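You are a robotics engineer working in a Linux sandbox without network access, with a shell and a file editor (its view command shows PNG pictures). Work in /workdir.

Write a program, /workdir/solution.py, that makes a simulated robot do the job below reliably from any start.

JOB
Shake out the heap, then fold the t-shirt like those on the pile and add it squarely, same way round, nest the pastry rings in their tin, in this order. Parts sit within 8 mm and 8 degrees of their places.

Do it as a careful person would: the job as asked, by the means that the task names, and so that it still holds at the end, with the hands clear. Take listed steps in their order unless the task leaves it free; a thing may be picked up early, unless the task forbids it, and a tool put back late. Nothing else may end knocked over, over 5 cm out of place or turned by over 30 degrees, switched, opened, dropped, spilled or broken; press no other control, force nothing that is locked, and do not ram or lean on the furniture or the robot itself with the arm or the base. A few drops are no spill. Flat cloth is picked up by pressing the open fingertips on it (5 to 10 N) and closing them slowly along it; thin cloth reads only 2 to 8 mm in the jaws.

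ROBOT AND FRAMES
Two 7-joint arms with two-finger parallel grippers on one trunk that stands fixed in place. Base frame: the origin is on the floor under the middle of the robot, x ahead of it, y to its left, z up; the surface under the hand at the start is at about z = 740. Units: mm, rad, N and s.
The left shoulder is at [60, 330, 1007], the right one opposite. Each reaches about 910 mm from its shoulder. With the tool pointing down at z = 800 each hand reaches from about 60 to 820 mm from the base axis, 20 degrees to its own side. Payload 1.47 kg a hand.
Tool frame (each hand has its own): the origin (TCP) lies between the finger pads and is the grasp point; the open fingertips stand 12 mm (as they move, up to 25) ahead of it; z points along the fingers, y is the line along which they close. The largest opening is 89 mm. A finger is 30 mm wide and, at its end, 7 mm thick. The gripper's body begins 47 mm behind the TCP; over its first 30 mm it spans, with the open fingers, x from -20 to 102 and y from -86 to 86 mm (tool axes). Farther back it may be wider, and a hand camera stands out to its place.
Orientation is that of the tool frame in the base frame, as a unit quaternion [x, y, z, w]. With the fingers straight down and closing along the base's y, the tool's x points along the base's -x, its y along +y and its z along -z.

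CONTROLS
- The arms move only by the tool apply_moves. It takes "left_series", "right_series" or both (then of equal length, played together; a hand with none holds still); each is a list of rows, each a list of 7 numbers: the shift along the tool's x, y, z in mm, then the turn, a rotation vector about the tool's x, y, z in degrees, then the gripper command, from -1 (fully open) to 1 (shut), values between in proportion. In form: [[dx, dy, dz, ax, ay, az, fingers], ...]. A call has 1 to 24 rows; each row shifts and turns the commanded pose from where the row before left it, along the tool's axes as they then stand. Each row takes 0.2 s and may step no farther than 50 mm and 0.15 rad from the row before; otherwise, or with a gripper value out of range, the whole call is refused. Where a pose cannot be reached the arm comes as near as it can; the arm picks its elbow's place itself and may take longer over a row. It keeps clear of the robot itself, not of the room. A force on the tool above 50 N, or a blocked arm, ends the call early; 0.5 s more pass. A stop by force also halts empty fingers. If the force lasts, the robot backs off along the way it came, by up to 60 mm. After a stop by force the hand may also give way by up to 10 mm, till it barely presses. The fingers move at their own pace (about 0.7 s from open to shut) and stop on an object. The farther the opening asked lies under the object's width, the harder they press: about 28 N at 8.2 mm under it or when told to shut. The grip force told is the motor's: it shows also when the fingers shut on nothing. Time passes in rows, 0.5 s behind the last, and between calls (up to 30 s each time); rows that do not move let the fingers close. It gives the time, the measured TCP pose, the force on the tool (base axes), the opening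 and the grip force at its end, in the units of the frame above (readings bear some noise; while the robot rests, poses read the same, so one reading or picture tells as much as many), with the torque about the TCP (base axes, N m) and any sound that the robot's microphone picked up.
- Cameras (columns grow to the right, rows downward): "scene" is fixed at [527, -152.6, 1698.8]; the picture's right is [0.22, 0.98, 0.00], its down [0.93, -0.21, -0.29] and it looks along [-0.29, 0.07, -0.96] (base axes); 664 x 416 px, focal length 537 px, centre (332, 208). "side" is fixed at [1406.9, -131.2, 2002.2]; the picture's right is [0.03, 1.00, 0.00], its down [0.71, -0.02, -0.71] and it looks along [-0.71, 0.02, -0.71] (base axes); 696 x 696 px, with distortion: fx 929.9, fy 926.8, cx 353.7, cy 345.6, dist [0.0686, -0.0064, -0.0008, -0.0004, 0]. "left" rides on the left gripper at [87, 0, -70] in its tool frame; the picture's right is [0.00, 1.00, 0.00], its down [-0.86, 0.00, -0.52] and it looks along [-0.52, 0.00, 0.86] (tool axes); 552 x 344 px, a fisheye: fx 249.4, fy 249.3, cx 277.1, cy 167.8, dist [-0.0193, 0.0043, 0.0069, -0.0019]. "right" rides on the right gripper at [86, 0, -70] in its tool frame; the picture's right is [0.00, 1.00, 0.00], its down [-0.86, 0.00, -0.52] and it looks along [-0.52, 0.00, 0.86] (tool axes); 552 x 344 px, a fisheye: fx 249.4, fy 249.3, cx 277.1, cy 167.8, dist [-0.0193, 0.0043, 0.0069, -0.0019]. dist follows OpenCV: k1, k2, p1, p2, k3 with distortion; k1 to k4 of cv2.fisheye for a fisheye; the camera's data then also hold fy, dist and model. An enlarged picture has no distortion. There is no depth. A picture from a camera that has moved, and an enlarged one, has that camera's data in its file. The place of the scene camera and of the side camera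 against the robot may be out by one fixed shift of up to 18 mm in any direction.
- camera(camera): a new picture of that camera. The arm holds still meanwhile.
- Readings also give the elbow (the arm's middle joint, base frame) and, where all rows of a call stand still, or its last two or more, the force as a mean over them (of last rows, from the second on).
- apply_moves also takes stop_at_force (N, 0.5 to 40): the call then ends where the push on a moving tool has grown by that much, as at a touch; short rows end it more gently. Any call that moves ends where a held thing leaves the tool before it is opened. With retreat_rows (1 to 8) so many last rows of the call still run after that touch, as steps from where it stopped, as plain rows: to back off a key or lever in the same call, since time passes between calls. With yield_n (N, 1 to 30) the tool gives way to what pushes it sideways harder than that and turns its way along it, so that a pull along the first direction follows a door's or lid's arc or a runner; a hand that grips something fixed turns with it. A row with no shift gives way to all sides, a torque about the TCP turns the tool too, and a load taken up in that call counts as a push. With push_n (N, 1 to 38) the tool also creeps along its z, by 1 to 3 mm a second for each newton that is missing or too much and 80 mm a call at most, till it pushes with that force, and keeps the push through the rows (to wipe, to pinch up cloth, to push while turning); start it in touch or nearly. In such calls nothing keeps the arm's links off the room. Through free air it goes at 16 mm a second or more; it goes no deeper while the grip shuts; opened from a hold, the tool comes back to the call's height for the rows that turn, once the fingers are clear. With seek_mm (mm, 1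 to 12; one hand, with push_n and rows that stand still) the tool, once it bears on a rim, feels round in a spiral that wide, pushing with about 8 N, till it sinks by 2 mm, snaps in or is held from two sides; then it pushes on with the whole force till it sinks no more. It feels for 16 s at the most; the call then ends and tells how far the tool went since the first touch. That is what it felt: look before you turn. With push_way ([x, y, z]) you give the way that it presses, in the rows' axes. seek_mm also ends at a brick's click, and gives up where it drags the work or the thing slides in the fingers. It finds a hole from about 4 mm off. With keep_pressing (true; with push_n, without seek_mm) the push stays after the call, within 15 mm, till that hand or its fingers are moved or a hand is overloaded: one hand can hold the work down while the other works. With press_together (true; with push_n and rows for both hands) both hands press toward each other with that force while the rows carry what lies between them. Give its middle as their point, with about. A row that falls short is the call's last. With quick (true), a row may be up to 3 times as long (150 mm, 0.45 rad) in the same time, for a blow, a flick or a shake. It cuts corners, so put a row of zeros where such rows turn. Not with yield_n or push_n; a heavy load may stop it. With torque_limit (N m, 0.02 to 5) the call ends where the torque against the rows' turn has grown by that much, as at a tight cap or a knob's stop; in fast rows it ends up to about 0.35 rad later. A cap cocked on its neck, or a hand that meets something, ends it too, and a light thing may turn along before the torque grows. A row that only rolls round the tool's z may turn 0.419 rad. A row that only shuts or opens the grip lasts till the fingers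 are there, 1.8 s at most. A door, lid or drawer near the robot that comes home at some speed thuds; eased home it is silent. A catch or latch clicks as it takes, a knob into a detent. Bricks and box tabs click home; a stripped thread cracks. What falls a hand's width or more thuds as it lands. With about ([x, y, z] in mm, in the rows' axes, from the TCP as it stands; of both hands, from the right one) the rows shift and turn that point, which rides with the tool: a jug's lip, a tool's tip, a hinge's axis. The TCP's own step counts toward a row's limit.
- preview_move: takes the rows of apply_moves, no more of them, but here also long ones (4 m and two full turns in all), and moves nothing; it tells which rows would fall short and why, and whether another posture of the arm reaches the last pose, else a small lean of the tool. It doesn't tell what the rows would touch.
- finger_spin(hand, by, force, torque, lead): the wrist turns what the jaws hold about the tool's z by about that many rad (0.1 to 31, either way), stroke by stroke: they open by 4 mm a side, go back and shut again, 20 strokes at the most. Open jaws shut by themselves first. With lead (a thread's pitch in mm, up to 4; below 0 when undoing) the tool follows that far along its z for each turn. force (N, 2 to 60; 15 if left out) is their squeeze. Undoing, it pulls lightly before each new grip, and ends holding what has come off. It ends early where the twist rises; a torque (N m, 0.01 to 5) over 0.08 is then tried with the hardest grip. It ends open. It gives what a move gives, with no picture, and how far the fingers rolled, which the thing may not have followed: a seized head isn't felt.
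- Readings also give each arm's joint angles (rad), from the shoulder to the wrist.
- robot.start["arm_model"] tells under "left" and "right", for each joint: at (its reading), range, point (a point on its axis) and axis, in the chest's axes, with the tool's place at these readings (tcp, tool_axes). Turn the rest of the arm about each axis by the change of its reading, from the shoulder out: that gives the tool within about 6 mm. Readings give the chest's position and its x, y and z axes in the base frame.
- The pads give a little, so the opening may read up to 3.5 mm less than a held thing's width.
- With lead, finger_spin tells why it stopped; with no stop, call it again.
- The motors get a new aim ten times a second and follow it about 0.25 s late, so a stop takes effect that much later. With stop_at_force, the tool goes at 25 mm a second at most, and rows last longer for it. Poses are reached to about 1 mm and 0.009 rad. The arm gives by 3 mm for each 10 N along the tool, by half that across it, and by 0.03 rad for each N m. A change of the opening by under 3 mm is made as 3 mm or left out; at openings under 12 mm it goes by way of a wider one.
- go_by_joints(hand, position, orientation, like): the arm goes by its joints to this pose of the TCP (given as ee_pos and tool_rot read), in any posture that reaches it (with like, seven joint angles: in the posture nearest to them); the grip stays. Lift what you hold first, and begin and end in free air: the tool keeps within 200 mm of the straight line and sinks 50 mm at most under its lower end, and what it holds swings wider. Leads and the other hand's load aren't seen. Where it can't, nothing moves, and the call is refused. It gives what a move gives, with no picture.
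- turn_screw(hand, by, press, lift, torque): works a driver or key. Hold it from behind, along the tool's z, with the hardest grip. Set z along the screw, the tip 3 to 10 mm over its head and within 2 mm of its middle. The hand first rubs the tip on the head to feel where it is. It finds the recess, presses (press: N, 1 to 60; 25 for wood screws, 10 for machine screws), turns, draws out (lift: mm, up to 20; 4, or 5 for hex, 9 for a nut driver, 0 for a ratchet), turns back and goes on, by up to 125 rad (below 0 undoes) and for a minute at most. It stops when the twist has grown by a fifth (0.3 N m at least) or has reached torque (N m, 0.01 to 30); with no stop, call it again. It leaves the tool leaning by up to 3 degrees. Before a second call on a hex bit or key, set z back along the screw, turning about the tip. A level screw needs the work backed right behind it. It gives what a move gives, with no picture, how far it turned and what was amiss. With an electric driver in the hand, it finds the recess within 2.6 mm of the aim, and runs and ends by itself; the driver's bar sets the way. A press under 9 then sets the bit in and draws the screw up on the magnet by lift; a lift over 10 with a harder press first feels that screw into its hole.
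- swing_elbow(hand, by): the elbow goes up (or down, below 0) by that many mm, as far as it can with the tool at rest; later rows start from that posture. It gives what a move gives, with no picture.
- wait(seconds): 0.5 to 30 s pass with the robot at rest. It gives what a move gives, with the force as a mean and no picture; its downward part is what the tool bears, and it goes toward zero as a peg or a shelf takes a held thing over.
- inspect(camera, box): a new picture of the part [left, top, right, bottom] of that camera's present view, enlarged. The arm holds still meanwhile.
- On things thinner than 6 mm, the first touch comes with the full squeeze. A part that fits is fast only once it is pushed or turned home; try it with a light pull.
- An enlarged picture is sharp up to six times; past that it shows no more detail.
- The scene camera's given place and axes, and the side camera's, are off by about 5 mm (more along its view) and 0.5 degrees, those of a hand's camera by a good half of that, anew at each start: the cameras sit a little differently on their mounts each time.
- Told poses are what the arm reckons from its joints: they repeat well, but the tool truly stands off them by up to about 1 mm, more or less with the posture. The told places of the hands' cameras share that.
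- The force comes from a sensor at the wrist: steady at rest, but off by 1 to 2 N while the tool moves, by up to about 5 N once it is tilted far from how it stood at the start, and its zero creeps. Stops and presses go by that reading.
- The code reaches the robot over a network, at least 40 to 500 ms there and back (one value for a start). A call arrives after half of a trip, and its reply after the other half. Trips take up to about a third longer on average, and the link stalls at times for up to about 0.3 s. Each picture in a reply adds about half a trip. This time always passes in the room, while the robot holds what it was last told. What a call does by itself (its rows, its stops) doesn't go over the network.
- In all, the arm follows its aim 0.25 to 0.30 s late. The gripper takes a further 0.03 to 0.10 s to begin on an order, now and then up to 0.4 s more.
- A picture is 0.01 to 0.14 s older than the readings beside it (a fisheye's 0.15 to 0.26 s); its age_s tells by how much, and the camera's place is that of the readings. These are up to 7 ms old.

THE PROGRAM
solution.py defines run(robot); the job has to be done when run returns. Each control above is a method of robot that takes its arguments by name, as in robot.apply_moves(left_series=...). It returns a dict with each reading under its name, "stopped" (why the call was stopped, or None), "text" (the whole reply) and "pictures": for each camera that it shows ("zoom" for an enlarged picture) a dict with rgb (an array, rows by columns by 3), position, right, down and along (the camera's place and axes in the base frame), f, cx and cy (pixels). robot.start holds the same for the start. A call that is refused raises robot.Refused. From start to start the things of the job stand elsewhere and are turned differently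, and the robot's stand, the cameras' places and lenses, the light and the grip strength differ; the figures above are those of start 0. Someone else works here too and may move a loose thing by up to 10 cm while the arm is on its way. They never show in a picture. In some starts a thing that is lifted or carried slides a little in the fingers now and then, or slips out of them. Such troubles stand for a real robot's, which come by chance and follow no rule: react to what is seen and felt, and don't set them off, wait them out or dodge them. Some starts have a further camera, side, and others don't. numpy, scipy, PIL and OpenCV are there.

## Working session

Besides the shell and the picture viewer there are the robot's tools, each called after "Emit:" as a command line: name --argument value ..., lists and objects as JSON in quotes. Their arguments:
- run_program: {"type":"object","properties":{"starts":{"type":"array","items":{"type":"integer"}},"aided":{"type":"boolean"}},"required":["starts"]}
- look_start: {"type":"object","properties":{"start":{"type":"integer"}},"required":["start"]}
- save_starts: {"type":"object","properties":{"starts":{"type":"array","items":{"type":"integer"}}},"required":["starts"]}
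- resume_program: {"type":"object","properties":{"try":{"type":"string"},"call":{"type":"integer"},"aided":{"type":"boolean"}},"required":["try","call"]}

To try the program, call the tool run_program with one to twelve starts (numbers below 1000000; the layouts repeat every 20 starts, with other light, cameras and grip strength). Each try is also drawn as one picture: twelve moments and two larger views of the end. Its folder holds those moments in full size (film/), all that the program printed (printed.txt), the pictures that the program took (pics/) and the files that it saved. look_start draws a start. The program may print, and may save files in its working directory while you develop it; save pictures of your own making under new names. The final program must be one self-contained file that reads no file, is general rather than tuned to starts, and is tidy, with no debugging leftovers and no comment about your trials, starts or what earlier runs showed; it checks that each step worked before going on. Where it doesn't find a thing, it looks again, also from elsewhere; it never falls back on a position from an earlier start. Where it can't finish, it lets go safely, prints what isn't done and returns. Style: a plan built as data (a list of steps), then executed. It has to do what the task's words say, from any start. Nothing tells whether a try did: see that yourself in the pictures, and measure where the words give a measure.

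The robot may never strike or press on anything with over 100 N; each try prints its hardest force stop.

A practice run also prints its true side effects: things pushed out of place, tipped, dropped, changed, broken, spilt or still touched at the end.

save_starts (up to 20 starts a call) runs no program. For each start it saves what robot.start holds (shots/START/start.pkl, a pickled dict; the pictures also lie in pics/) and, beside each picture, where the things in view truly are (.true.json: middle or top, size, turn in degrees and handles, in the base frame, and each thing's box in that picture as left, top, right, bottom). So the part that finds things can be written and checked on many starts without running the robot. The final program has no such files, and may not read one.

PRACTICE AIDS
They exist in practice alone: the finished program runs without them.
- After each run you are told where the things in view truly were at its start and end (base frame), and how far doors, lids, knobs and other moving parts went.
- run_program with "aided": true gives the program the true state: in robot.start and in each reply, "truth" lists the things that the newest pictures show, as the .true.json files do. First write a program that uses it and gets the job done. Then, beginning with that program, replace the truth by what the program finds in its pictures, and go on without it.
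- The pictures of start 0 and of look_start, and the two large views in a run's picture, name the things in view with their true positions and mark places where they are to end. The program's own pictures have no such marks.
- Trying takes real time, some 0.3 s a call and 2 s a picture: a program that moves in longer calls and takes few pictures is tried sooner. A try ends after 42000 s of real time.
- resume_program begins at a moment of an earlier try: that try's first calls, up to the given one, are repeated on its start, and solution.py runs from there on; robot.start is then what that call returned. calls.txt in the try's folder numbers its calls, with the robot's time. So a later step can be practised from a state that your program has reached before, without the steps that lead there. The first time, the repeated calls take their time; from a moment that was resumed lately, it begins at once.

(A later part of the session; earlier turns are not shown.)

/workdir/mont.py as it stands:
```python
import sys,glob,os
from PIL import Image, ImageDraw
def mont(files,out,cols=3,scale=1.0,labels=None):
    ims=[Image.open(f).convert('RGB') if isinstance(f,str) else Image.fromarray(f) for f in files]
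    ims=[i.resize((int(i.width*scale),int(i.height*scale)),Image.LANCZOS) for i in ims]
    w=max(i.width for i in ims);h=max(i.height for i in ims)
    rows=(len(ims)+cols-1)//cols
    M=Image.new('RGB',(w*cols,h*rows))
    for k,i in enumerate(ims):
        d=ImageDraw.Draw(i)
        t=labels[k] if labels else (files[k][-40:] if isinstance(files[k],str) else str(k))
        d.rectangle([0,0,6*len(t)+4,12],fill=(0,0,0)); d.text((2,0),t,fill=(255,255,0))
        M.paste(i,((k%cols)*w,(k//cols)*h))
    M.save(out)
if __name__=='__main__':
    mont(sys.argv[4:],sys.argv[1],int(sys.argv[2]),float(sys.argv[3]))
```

View /workdir/viz/side_a.png

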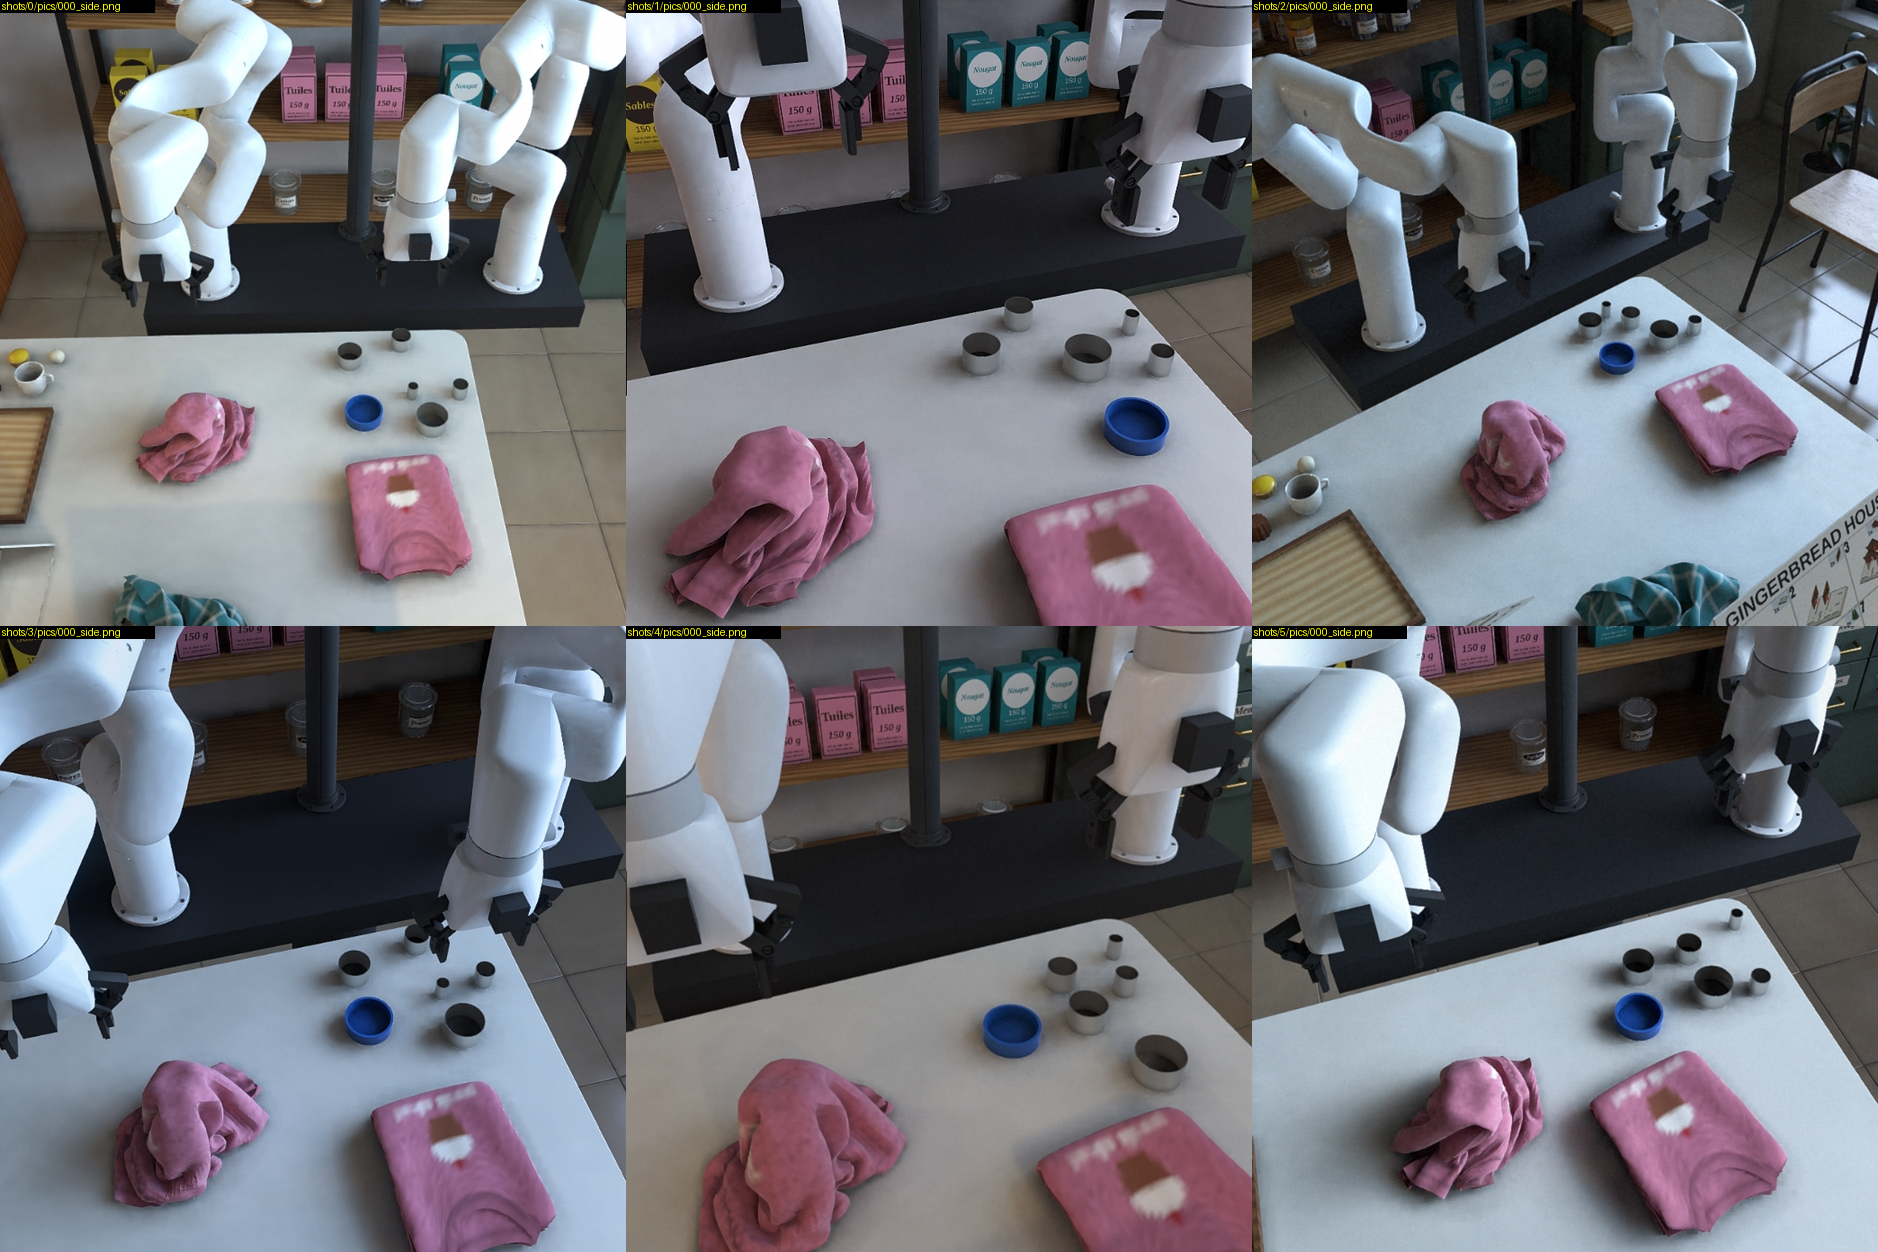

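View /workdir/viz/side_b.png

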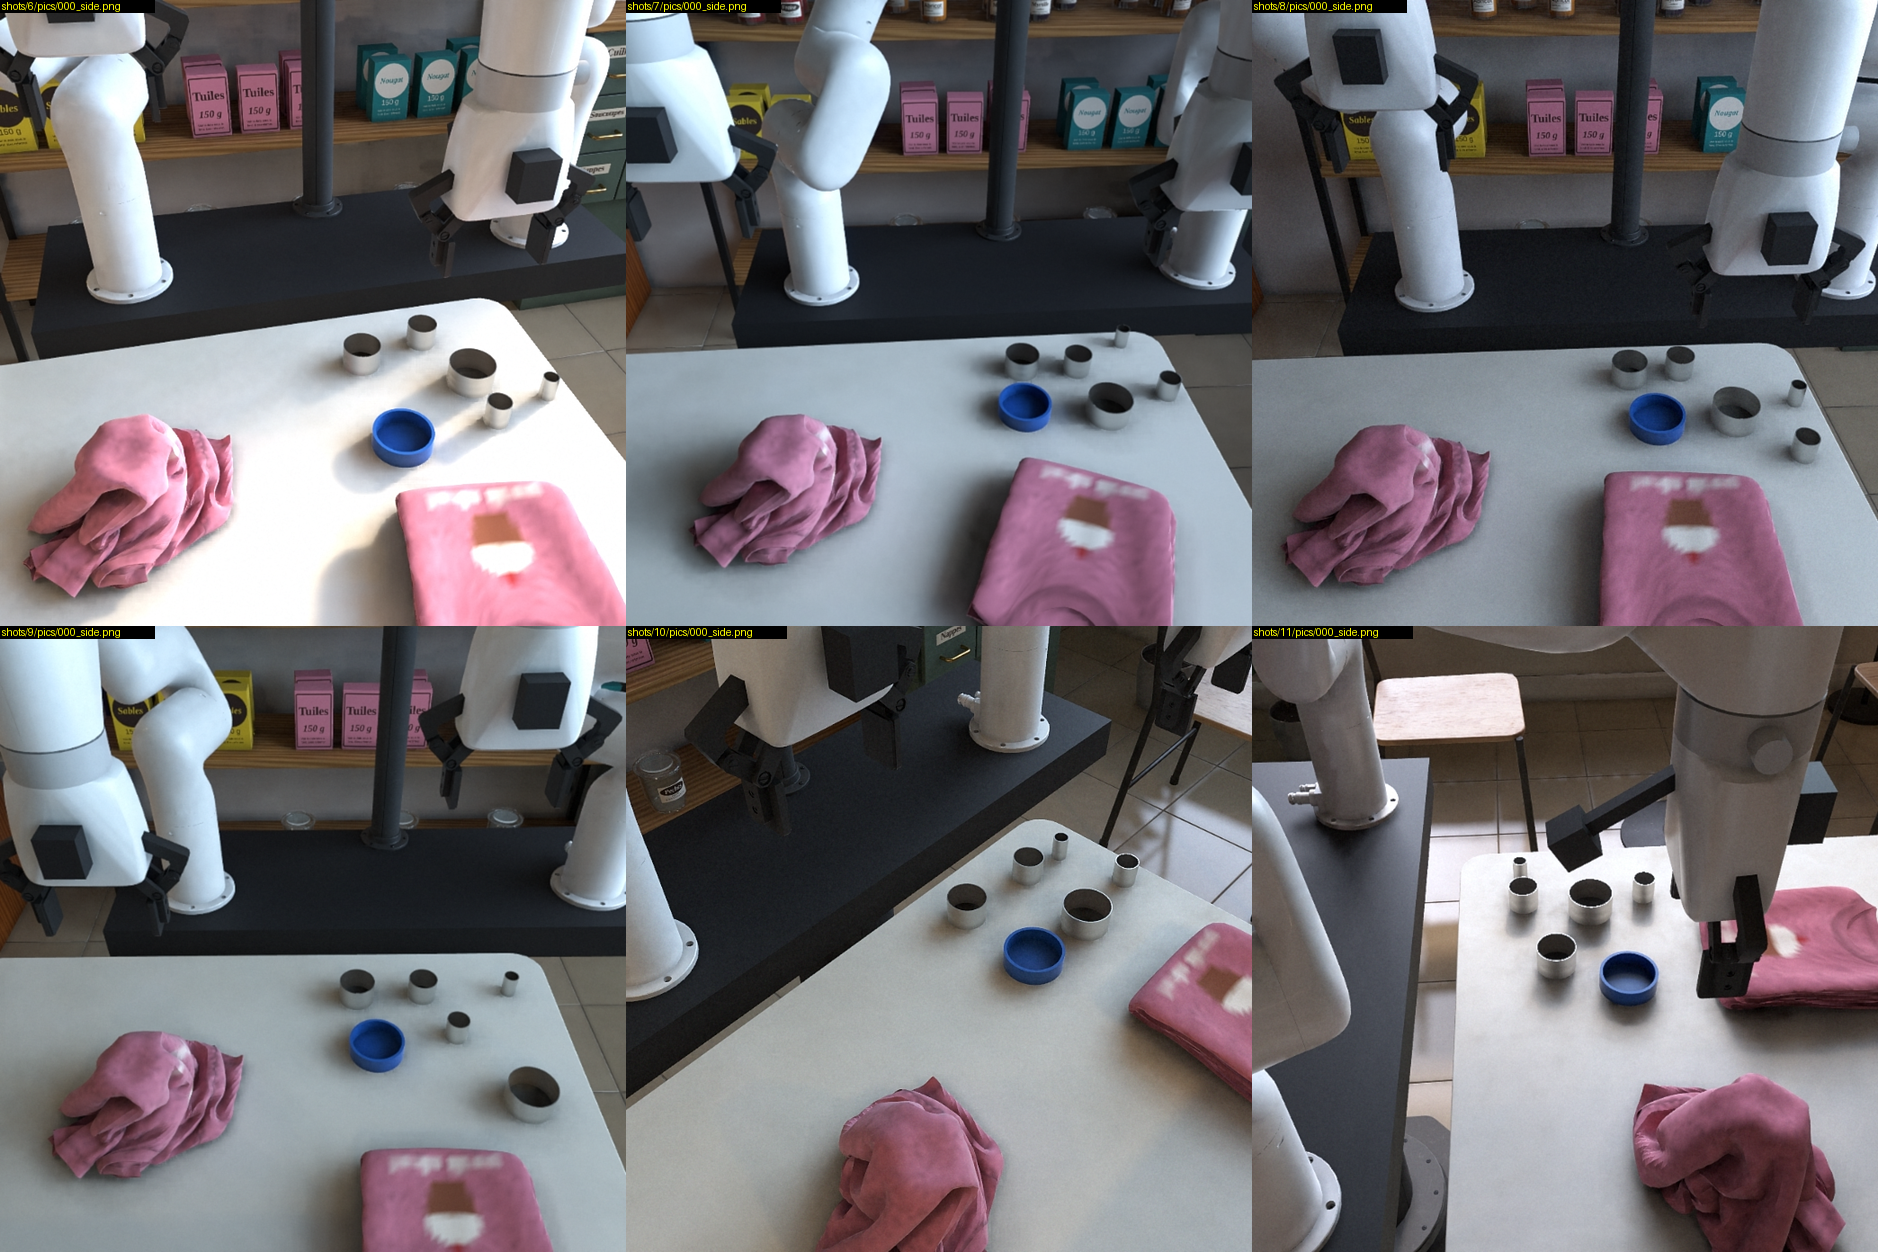

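View /workdir/viz/side_c.png

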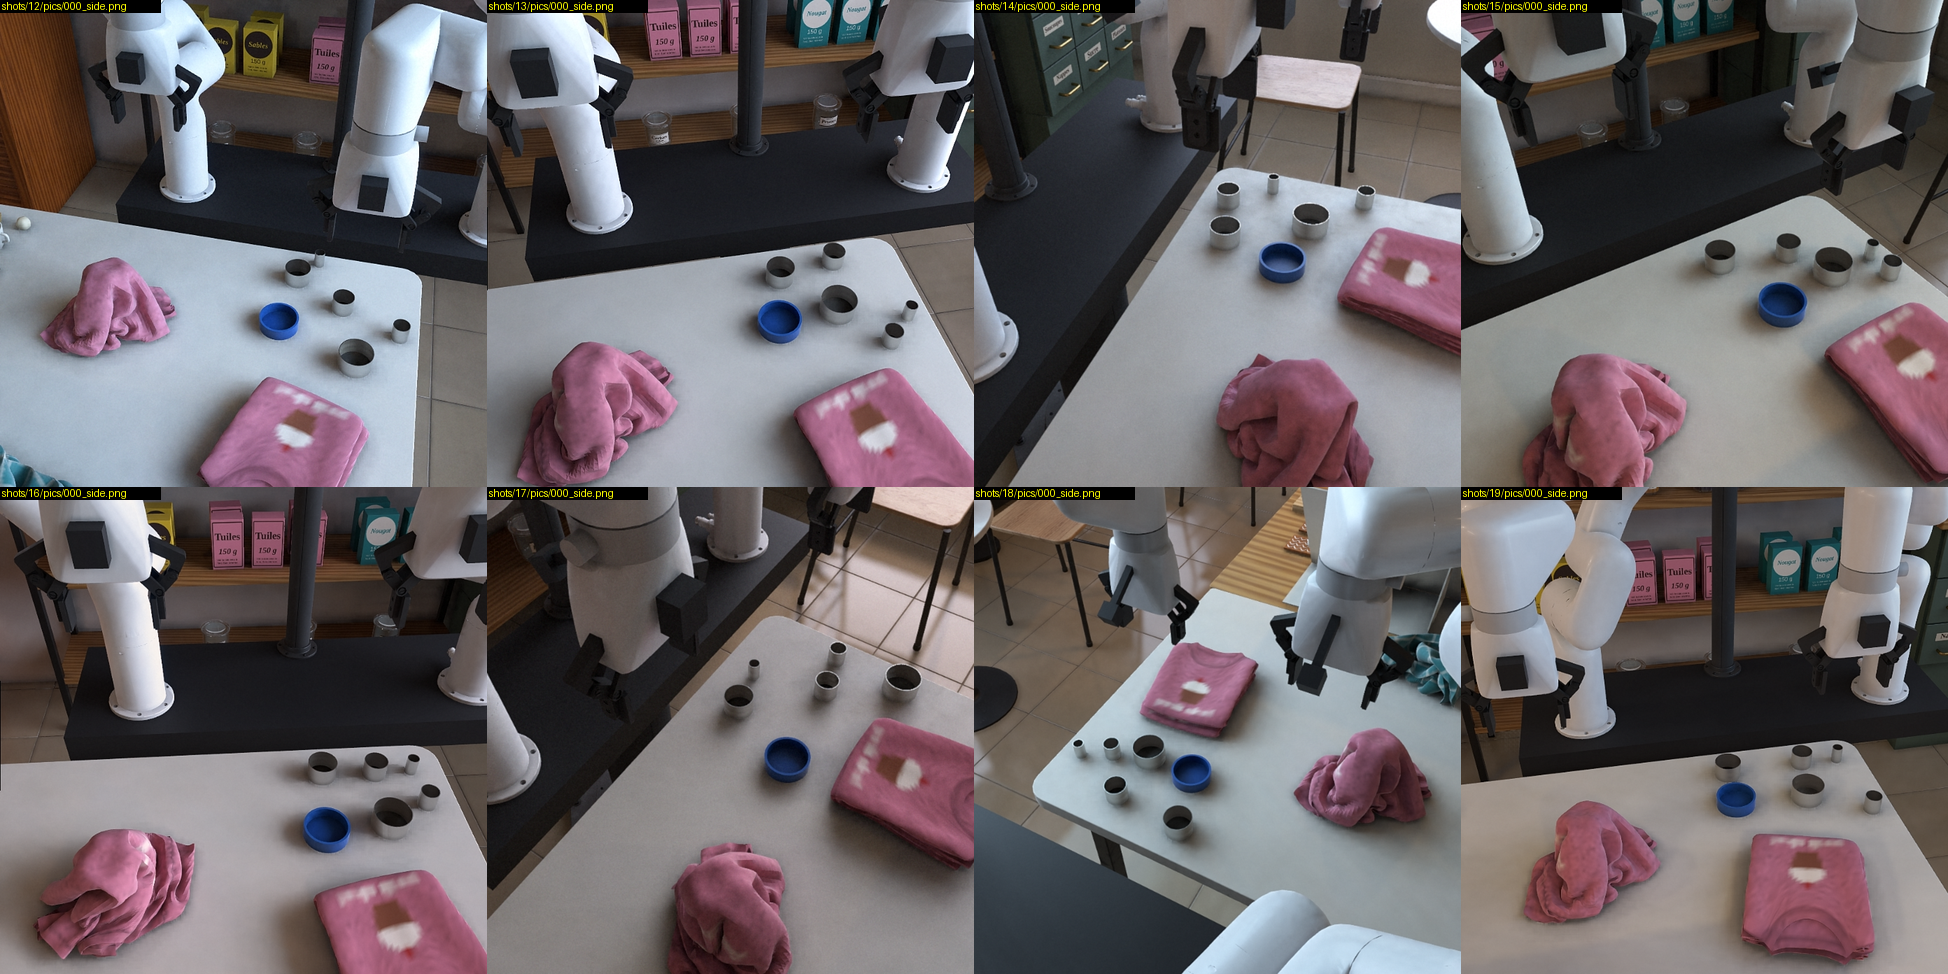

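View /workdir/viz/scene.png

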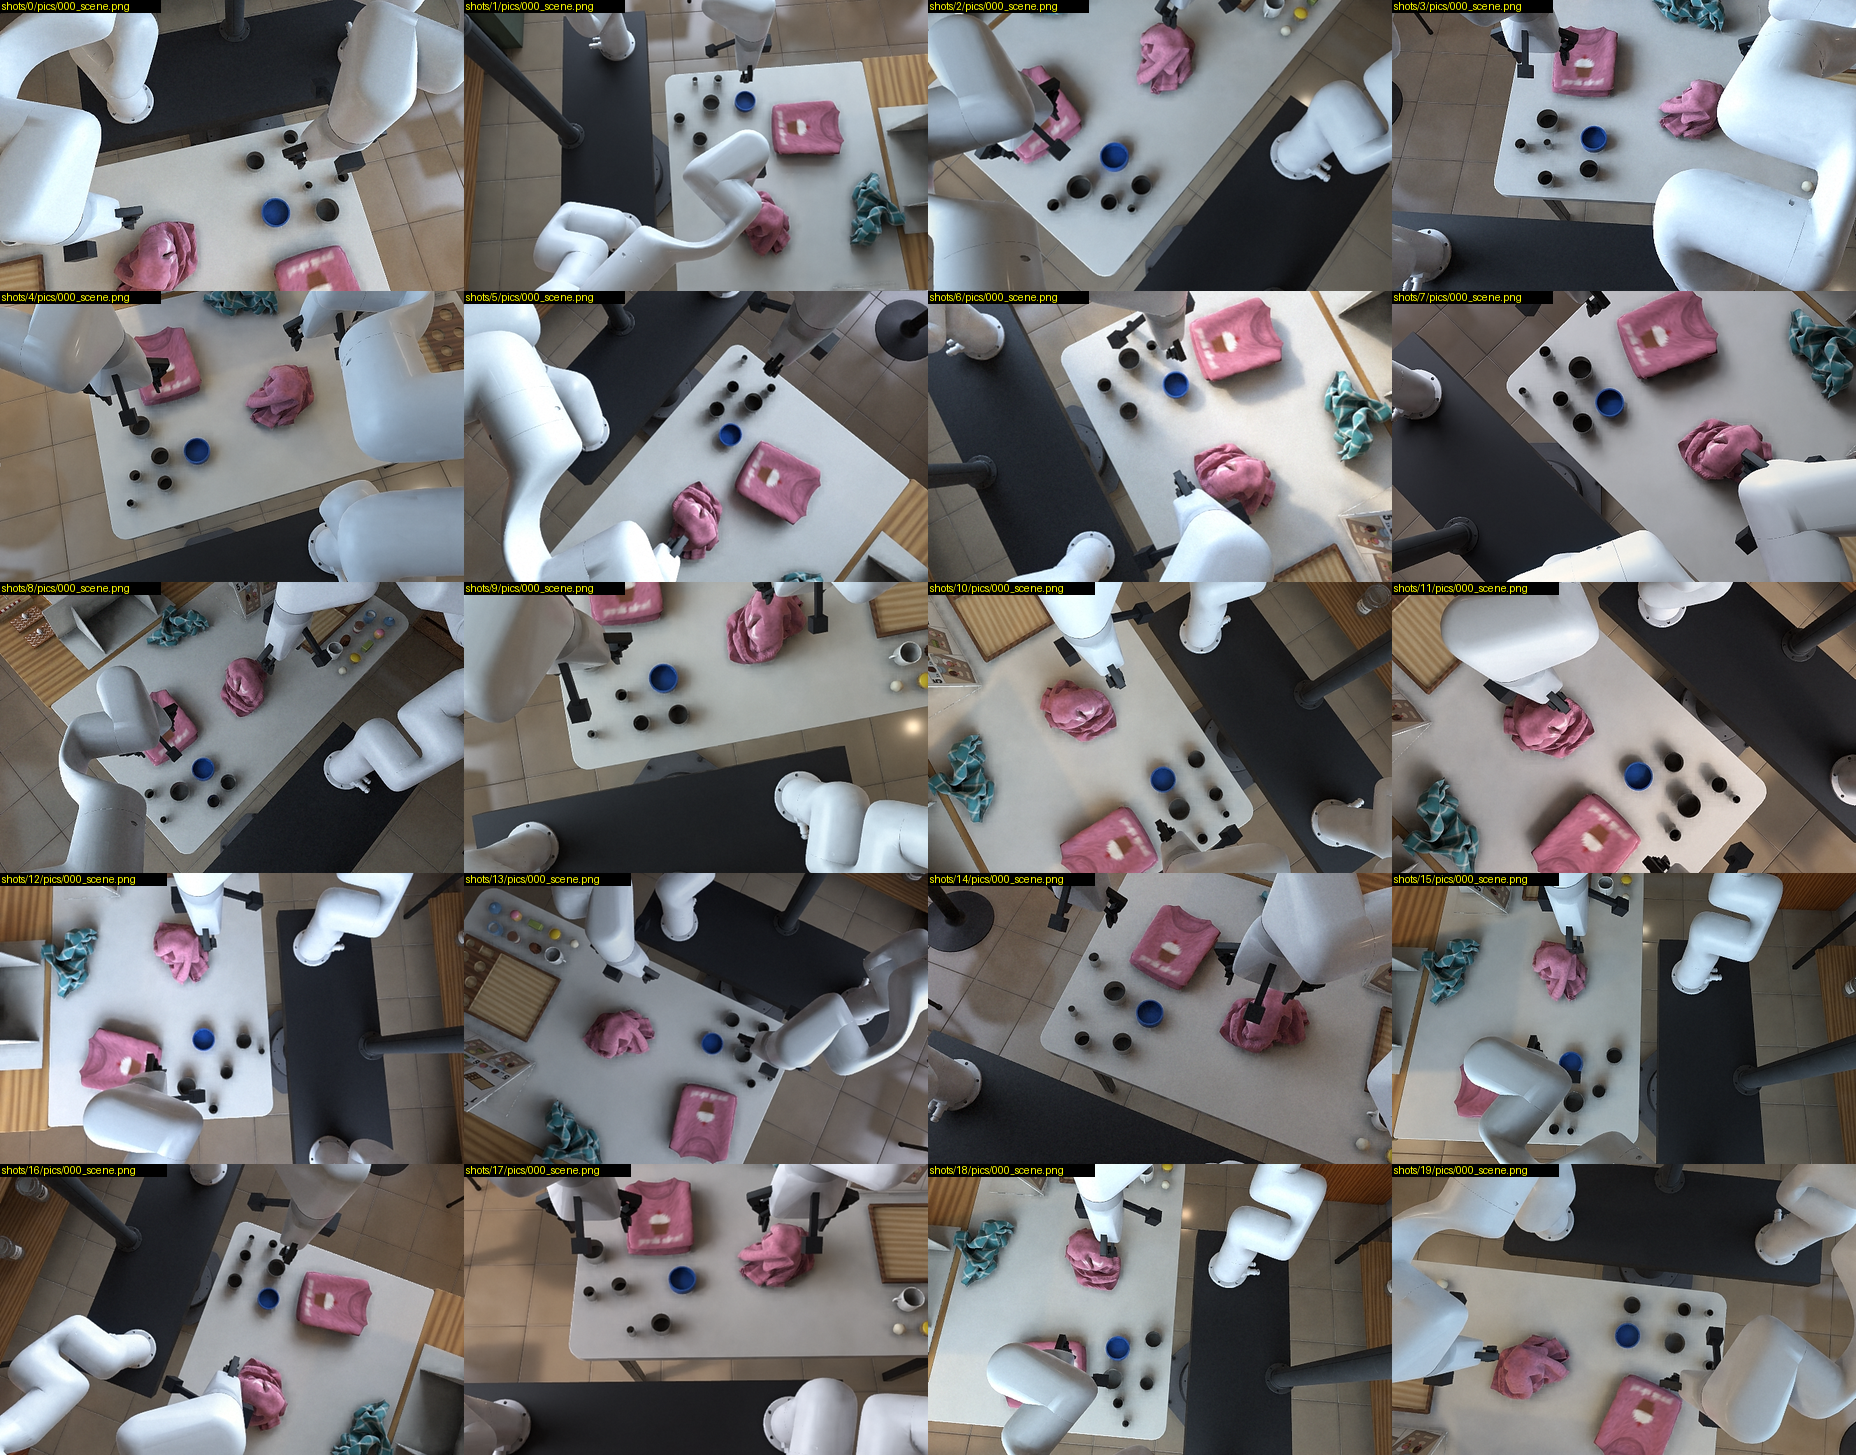

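```bash
cd /workdir; cat > solution.py <<'E'
import time, os, sys
import numpy as np
from scipy.spatial.transform import Rotation as Rot

DOWN = Rot.from_quat([0, 1, 0, 0])
def yawed(deg):
    return Rot.from_euler('z', deg, degrees=True) * DOWN

class Bot:
    def __init__(s, robot):
        s.r = robot; s.last = robot.start
        s.grip = {'left': -1., 'right': -1.}
    def pose(s, h):
        return np.array(s.last[h + '_ee_pos'], float), Rot.from_quat(s.last[h + '_tool_rot'])
    def rows(s, h, p1, R1, n):
        p, R = s.pose(h)
        rv = (R.inv() * R1).as_rotvec() / n
        out = []
        for i in range(n):
            Ri = R * Rot.from_rotvec(rv * i)
            out.append([*Ri.inv().apply((np.array(p1) - p) / n), *np.degrees(rv), s.grip[h]])
        return [[float(x) for x in r] for r in out]
    def call(s, **k):
        t = time.time()
        s.last = s.r.apply_moves(**k)
        L = s.last
        print('call %.1fs real; t=%s' % (time.time() - t, L['time']), L['stopped'], list(L['pictures']))
        for h in ('left', 'right'):
            if h + '_series' in k:
                print('   ', h, L[h + '_ee_pos'], L[h + '_tool_rot'], L[h + '_wrist_force'], L[h + '_opening'], L[h + '_grasp_force'])
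        return L
    def go(s, step=45, **t):
        kw = {k: t.pop(k) for k in list(t) if k not in ('left', 'right')}
        n = 1
        for h, (p1, R1) in t.items():
            p, R = s.pose(h)
            n = max(n, np.linalg.norm(p1 - p) / step, (R.inv() * R1).magnitude() / .14)
        n = int(np.ceil(n))
        ser = {h: s.rows(h, p1, R1, n) for h, (p1, R1) in t.items()}
        for i in range(0, n, 24):
            s.call(**{h + '_series': r[i:i + 24] for h, r in ser.items()}, **kw)
    def fingers(s, h, g, **kw):
        s.grip[h] = g
        s.call(**{h + '_series': [[0, 0, 0, 0, 0, 0, g]]}, **kw)
    def cam(s, c):
        t = time.time()
        r = s.r.camera(camera=c)
        print('cam', c, '%.1fs' % (time.time() - t), list(r.keys()))
        if 'truth' in r: print([x for x in r['truth'] if x['name'] == 'pink t-shirt'] if isinstance(r['truth'], list) else r['truth'])
        return r

def run(robot):
    print(os.getcwd(), os.listdir('.'), sys.argv, os.cpu_count())
    b = Bot(robot)
    b.go(right=(np.array([494, -325, 900.]), yawed(0)))
    print(b.last['text'])
    b.go(right=(np.array([494, -325, 825.]), yawed(0)))
    b.fingers('right', 1)
    b.go(right=(np.array([450, -325, 1300.]), yawed(0)))
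    b.cam('side'); b.cam('right'); b.cam('left'); b.cam('scene')
    t = time.time()
    r = robot.inspect(camera='left', box=[200, 100, 330, 200])
    print('inspect', time.time() - t, {k: {kk: (vv if kk != 'rgb' else vv.shape) for kk, vv in v.items()} for k, v in r['pictures'].items()})
    print(r['text'])
E
```

```text
(no output)
```

Emit:
run_program --starts '[0]' --aided true

```text
start 0: the program ran to its end; ended at 13 s after 9 calls; force stops 0; side effects: class tee is still touched; picture: runs/002_start0/film.png
truly, at the start (base frame, mm): pink t-shirt middle [494.0, -325.0, 775.0], its own corners (two of the hem, then the upper outer ends) [[428.0, -321.0, 741.0], [486.0, -320.0, 741.0], [529.0, -419.0, 741.0], [439.0, -247.0, 746.0]], the middle of its top edge [580.0, -325.0, 750.0], 19% lying open; ring tin middle [440.0, -21.0, 751.0], turned -74.0 degrees; largest pastry ring middle [464.0, 102.0, 756.0], turned -84.0 degrees; large pastry ring middle [304.0, -40.0, 756.0], turned -67.0 degrees; medium pastry ring middle [263.0, 65.0, 756.0], turned -96.0 degrees; small pastry ring middle [393.0, 164.0, 756.0], turned -84.0 degrees; smallest pastry ring middle [395.0, 75.0, 756.0], turned -80.0 degrees; folded pink t-shirt middle [666.0, 32.0, 771.0], turned -85.0 degrees; folded pink t-shirt middle [666.0, 39.0, 750.0], turned -87.0 degrees; espresso cup middle [353.0, -638.0, 764.0], turned 90.0 degrees; white truffle middle [283.0, -615.0, 753.0], turned -90.0 degrees
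truly, at the end (base frame, mm): pink t-shirt middle [437.0, -318.0, 1199.0], its own corners (two of the hem, then the upper outer ends) [[393.0, -355.0, 1136.0], [418.0, -316.0, 1174.0], [488.0, -330.0, 1087.0], [375.0, -295.0, 1068.0]], the middle of its top edge [455.0, -279.0, 1108.0], 13% lying open; ring tin middle [440.0, -21.0, 751.0], turned -74.0 degrees; largest pastry ring middle [464.0, 102.0, 756.0], turned -84.0 degrees; large pastry ring middle [304.0, -40.0, 756.0], turned -67.0 degrees; medium pastry ring middle [263.0, 65.0, 756.0], turned -96.0 degrees; small pastry ring middle [393.0, 164.0, 756.0], turned -84.0 degrees; smallest pastry ring middle [395.0, 75.0, 756.0], turned -80.0 degrees; folded pink t-shirt middle [666.0, 32.0, 771.0], turned -85.0 degrees; folded pink t-shirt middle [666.0, 39.0, 750.0], turned -87.0 degrees
chest position: [-0.0, -0.2, 1006.9]
chest axes: [[1.0, 0.0, 0.0], [0.0, 1.0, 0.0001], [0.0, -0.0001, 1.0]]
call 22.2s real; t=3.1 None []
    right [494.6, -325.1, 825.4] [-0.001, 1.0, 0.0, -0.002] [0.1, 0.0, 0.2] 88.7 0.1
call 132.0s real; t=6.0 None []
    right [494.6, -325.1, 825.6] [0.0, 1.0, 0.0, 0.0] [0.2, 0.0, 0.4] 7.5 19.8
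call 189.5s real; t=9.6 None []
    right [448.5, -324.2, 1299.2] [0.0, 1.0, -0.001, 0.002] [0.0, -0.1, -0.7] 7.5 20.2
cam side 18.4s ['stopped', 'text', 'taken', 'truth', 'pictures']
[{'name': 'pink t-shirt', 'centre': [436.0, -319.0, 1199.0], 'corners': [[467.0, -387.0, 1184.0], [519.0, -290.0, 1164.0], [422.0, -229.0, 1107.0], [351.0, -344.0, 1136.0]], 'top_z': 1334.0, 'own_corners': [[394.0, -356.0, 1136.0], [417.0, -317.0, 1174.0], [489.0, -332.0, 1087.0], [371.0, -297.0, 1069.0]], 'lies_open': 0.13, 'neck': [455.0, -280.0, 1108.0]}]
cam right 17.4s ['stopped', 'text', 'taken', 'truth', 'pictures']
[{'name': 'pink t-shirt', 'centre': [436.0, -318.0, 1199.0], 'corners': [[467.0, -387.0, 1184.0], [519.0, -290.0, 1164.0], [424.0, -229.0, 1107.0], [351.0, -343.0, 1135.0]], 'top_z': 1334.0, 'own_corners': [[392.0, -356.0, 1137.0], [417.0, -317.0, 1174.0], [488.0, -331.0, 1087.0], [374.0, -297.0, 1068.0]], 'lies_open': 0.13, 'neck': [455.0, -280.0, 1108.0]}]
cam left 14.6s ['stopped', 'text', 'taken', 'truth', 'pictures']
[{'name': 'pink t-shirt', 'centre': [436.0, -318.0, 1199.0], 'corners': [[467.0, -387.0, 1184.0], [519.0, -290.0, 1164.0], [425.0, -229.0, 1107.0], [352.0, -342.0, 1135.0]], 'top_z': 1334.0, 'own_corners': [[393.0, -356.0, 1136.0], [418.0, -317.0, 1174.0], [488.0, -331.0, 1087.0], [375.0, -296.0, 1068.0]], 'lies_open': 0.13, 'neck': [455.0, -280.0, 1108.0]}]
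cam scene 14.6s ['stopped', 'text', 'taken', 'truth', 'pictures']
[{'name': 'pink t-shirt', 'centre': [436.0, -318.0, 1199.0], 'corners': [[467.0, -387.0, 1184.0], [519.0, -290.0, 1164.0], [425.0, -228.0, 1108.0], [352.0, -342.0, 1135.0]], 'top_z': 1334.0, 'own_corners': [[393.0, -355.0, 1136.0], [417.0, -317.0, 1174.0], [488.0, -331.0, 1087.0], [375.0, -296.0, 1068.0]], 'lies_open': 0.13, 'neck': [455.0, -280.0, 1108.0]}]
inspect 15.215772151947021 {'zoom': {'position': array([ 301.2,   51.2, 1117.9]), 'right': array([5.0e-04, 1.0e+00, 2.2e-03]), 'down': array([ 0.8562, -0.0016,  0.5167]), 'along': array([ 0.5167,  0.0017, -0.8562]), 'f': 1003.1, 'cx': 329.9, 'cy': 353.6, 'age_s': 0.208, 'rgb': (552, 552, 3)}}
4.02 times; it has an f, cx and cy of its own
```

```bash
cd /workdir; ls -R runs | head -60; cat runs/002_start0/calls.txt; head -40 runs/002_start0/printed.txt
```

```text
runs:
002_start0

runs/002_start0:
calls.txt
film
film.png
pics
printed.txt
solution.py

runs/002_start0/film:
00_0s.png
01_0s.png
02_6s.png
03_6s.png
04_6s.png
05_11s.png
06_11s.png
07_12s.png
08_12s.png
09_12s.png
10_13s.png
11_13s.png

runs/002_start0/pics:
000_left.json
000_left.png
000_right.json
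000_right.png
000_scene.json
000_scene.png
000_side.json
000_side.png
006_side.json
006_side.png
007_right.json
007_right.png
008_left.json
008_left.png
010_scene.json
010_scene.png
011_zoom.json
011_zoom.png
1 1.7 s apply_moves
2 3.1 s apply_moves
3 6.0 s apply_moves
4 9.6 s apply_moves
5 10.1 s camera
6 10.7 s camera
7 11.2 s camera
8 11.7 s camera
9 12.3 s inspect
call 5.1s real; t=1.7 None []
    right [493.7, -325.8, 899.9] [0.0, 1.0, 0.0, -0.001] [0.0, -0.2, -0.2] 88.7 0.0
time: 1.7
left_ee_pos: [388.3, 51.9, 1048.8]
left_tool_rot: [0.0, 1.0, 0.001, 0.0]
left_wrist_force: [0.1, -0.1, -0.1]
left_moment: [0.01, 0.02, 0.0]
left_opening: 88.7
left_grasp_force: 0.0
left_joint angles: [0.642, -0.166, 0.058, 1.984, 0.007, 1.325, -2.445]
left_elbow: [61.0, 326.1, 1304.9]
right_ee_pos: [493.7, -325.8, 899.9]
right_tool_rot: [0.0, 1.0, 0.0, -0.001]
right_wrist_force: [0.0, -0.2, -0.2]
right_moment: [0.02, -0.01, 0.0]
right_opening: 88.7
right_grasp_force: 0.0
right_joint angles: [-1.243, -0.101, 1.237, 2.281, 0.12, 0.899, 3.06]
right_elbow: [102.9, -302.0, 1300.0]
right joints allow a turn about the tool's z of: [0.698, -6.109]
chest position: [-0.0, -0.2, 1006.9]
chest axes: [[1.0, 0.0, 0.0], [0.0, 1.0, 0.0001], [0.0, -0.0001, 1.0]]
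call 22.2s real; t=3.1 None []
    right [494.6, -325.1, 825.4] [-0.001, 1.0, 0.0, -0.002] [0.1, 0.0, 0.2] 88.7 0.1
call 132.0s real; t=6.0 None []
    right [494.6, -325.1, 825.6] [0.0, 1.0, 0.0, 0.0] [0.2, 0.0, 0.4] 7.5 19.8
call 189.5s real; t=9.6 None []
    right [448.5, -324.2, 1299.2] [0.0, 1.0, -0.001, 0.002] [0.0, -0.1, -0.7] 7.5 20.2
cam side 18.4s ['stopped', 'text', 'taken', 'truth', 'pictures']
[{'name': 'pink t-shirt', 'centre': [436.0, -319.0, 1199.0], 'corners': [[467.0, -387.0, 1184.0], [519.0, -290.0, 1164.0], [422.0, -229.0, 1107.0], [351.0, -344.0, 1136.0]], 'top_z': 1334.0, 'own_corners': [[394.0, -356.0, 1136.0], [417.0, -317.0, 1174.0], [489.0, -332.0, 1087.0], [371.0, -297.0, 1069.0]], 'lies_open': 0.13, 'neck': [455.0, -280.0, 1108.0]}]
cam right 17.4s ['stopped', 'text', 'taken', 'truth', 'pictures']
[{'name': 'pink t-shirt', 'centre': [436.0, -318.0, 1199.0], 'corners': [[467.0, -387.0, 1184.0], [519.0, -290.0, 1164.0], [424.0, -229.0, 1107.0], [351.0, -343.0, 1135.0]], 'top_z': 1334.0, 'own_corners': [[392.0, -356.0, 1137.0], [417.0, -317.0, 1174.0], [488.0, -331.0, 1087.0], [374.0, -297.0, 1068.0]], 'lies_open': 0.13, 'neck': [455.0, -280.0, 1108.0]}]
cam left 14.6s ['stopped', 'text', 'taken', 'truth', 'pictures']
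[{'name': 'pink t-shirt', 'centre': [436.0, -318.0, 1199.0], 'corners': [[467.0, -387.0, 1184.0], [519.0, -290.0, 1164.0], [425.0, -229.0, 1107.0], [352.0, -342.0, 1135.0]], 'top_z': 1334.0, 'own_corners': [[393.0, -356.0, 1136.0], [418.0, -317.0, 1174.0], [488.0, -331.0, 1087.0], [375.0, -296.0, 1068.0]], 'lies_open': 0.13, 'neck': [455.0, -280.0, 1108.0]}]
cam scene 14.6s ['stopped', 'text', 'taken', 'truth', 'pictures']
[{'name': 'pink t-shirt', 'centre': [436.0, -318.0, 1199.0], 'corners': [[467.0, -387.0, 1184.0], [519.0, -290.0, 1164.0], [425.0, -228.0, 1108.0], [352.0, -342.0, 1135.0]], 'top_z': 1334.0, 'own_corners': [[393.0, -355.0, 1136.0], [417.0, -317.0, 1174.0], [488.0, -331.0, 1087.0], [375.0, -296.0, 1068.0]], 'lies_open': 0.13, 'neck': [455.0, -280.0, 1108.0]}]
inspect 15.215772151947021 {'zoom': {'position': array([ 301.2,   51.2, 1117.9]), 'right': array([5.0e-04, 1.0e+00, 2.2e-03]), 'down': array([ 0.8562, -0.0016,  0.5167]), 'along': array([ 0.5167,  0.0017, -0.8562]), 'f': 1003.1, 'cx': 329.9, 'cy': 353.6, 'age_s': 0.208, 'rgb': (552, 552, 3)}}
4.02 times; it has an f, cx and cy of its own
```

View /workdir/runs/002_start0/film.png

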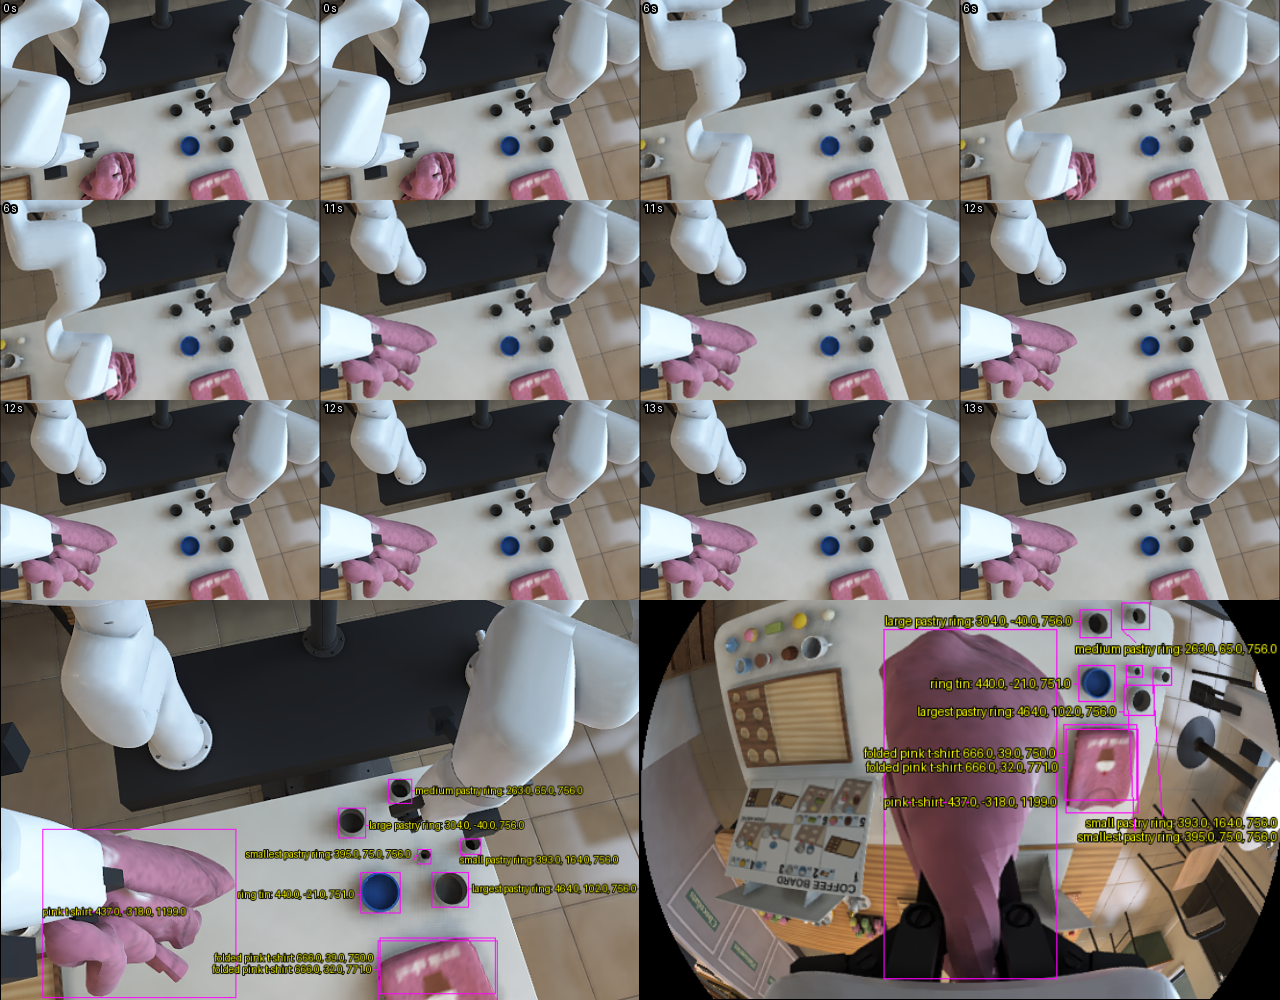

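```bash
cd /workdir; python3 mont.py viz/a.png 2 1.0 runs/002_start0/pics/{006_side,008_left}.png
```

```text
(no output)
```

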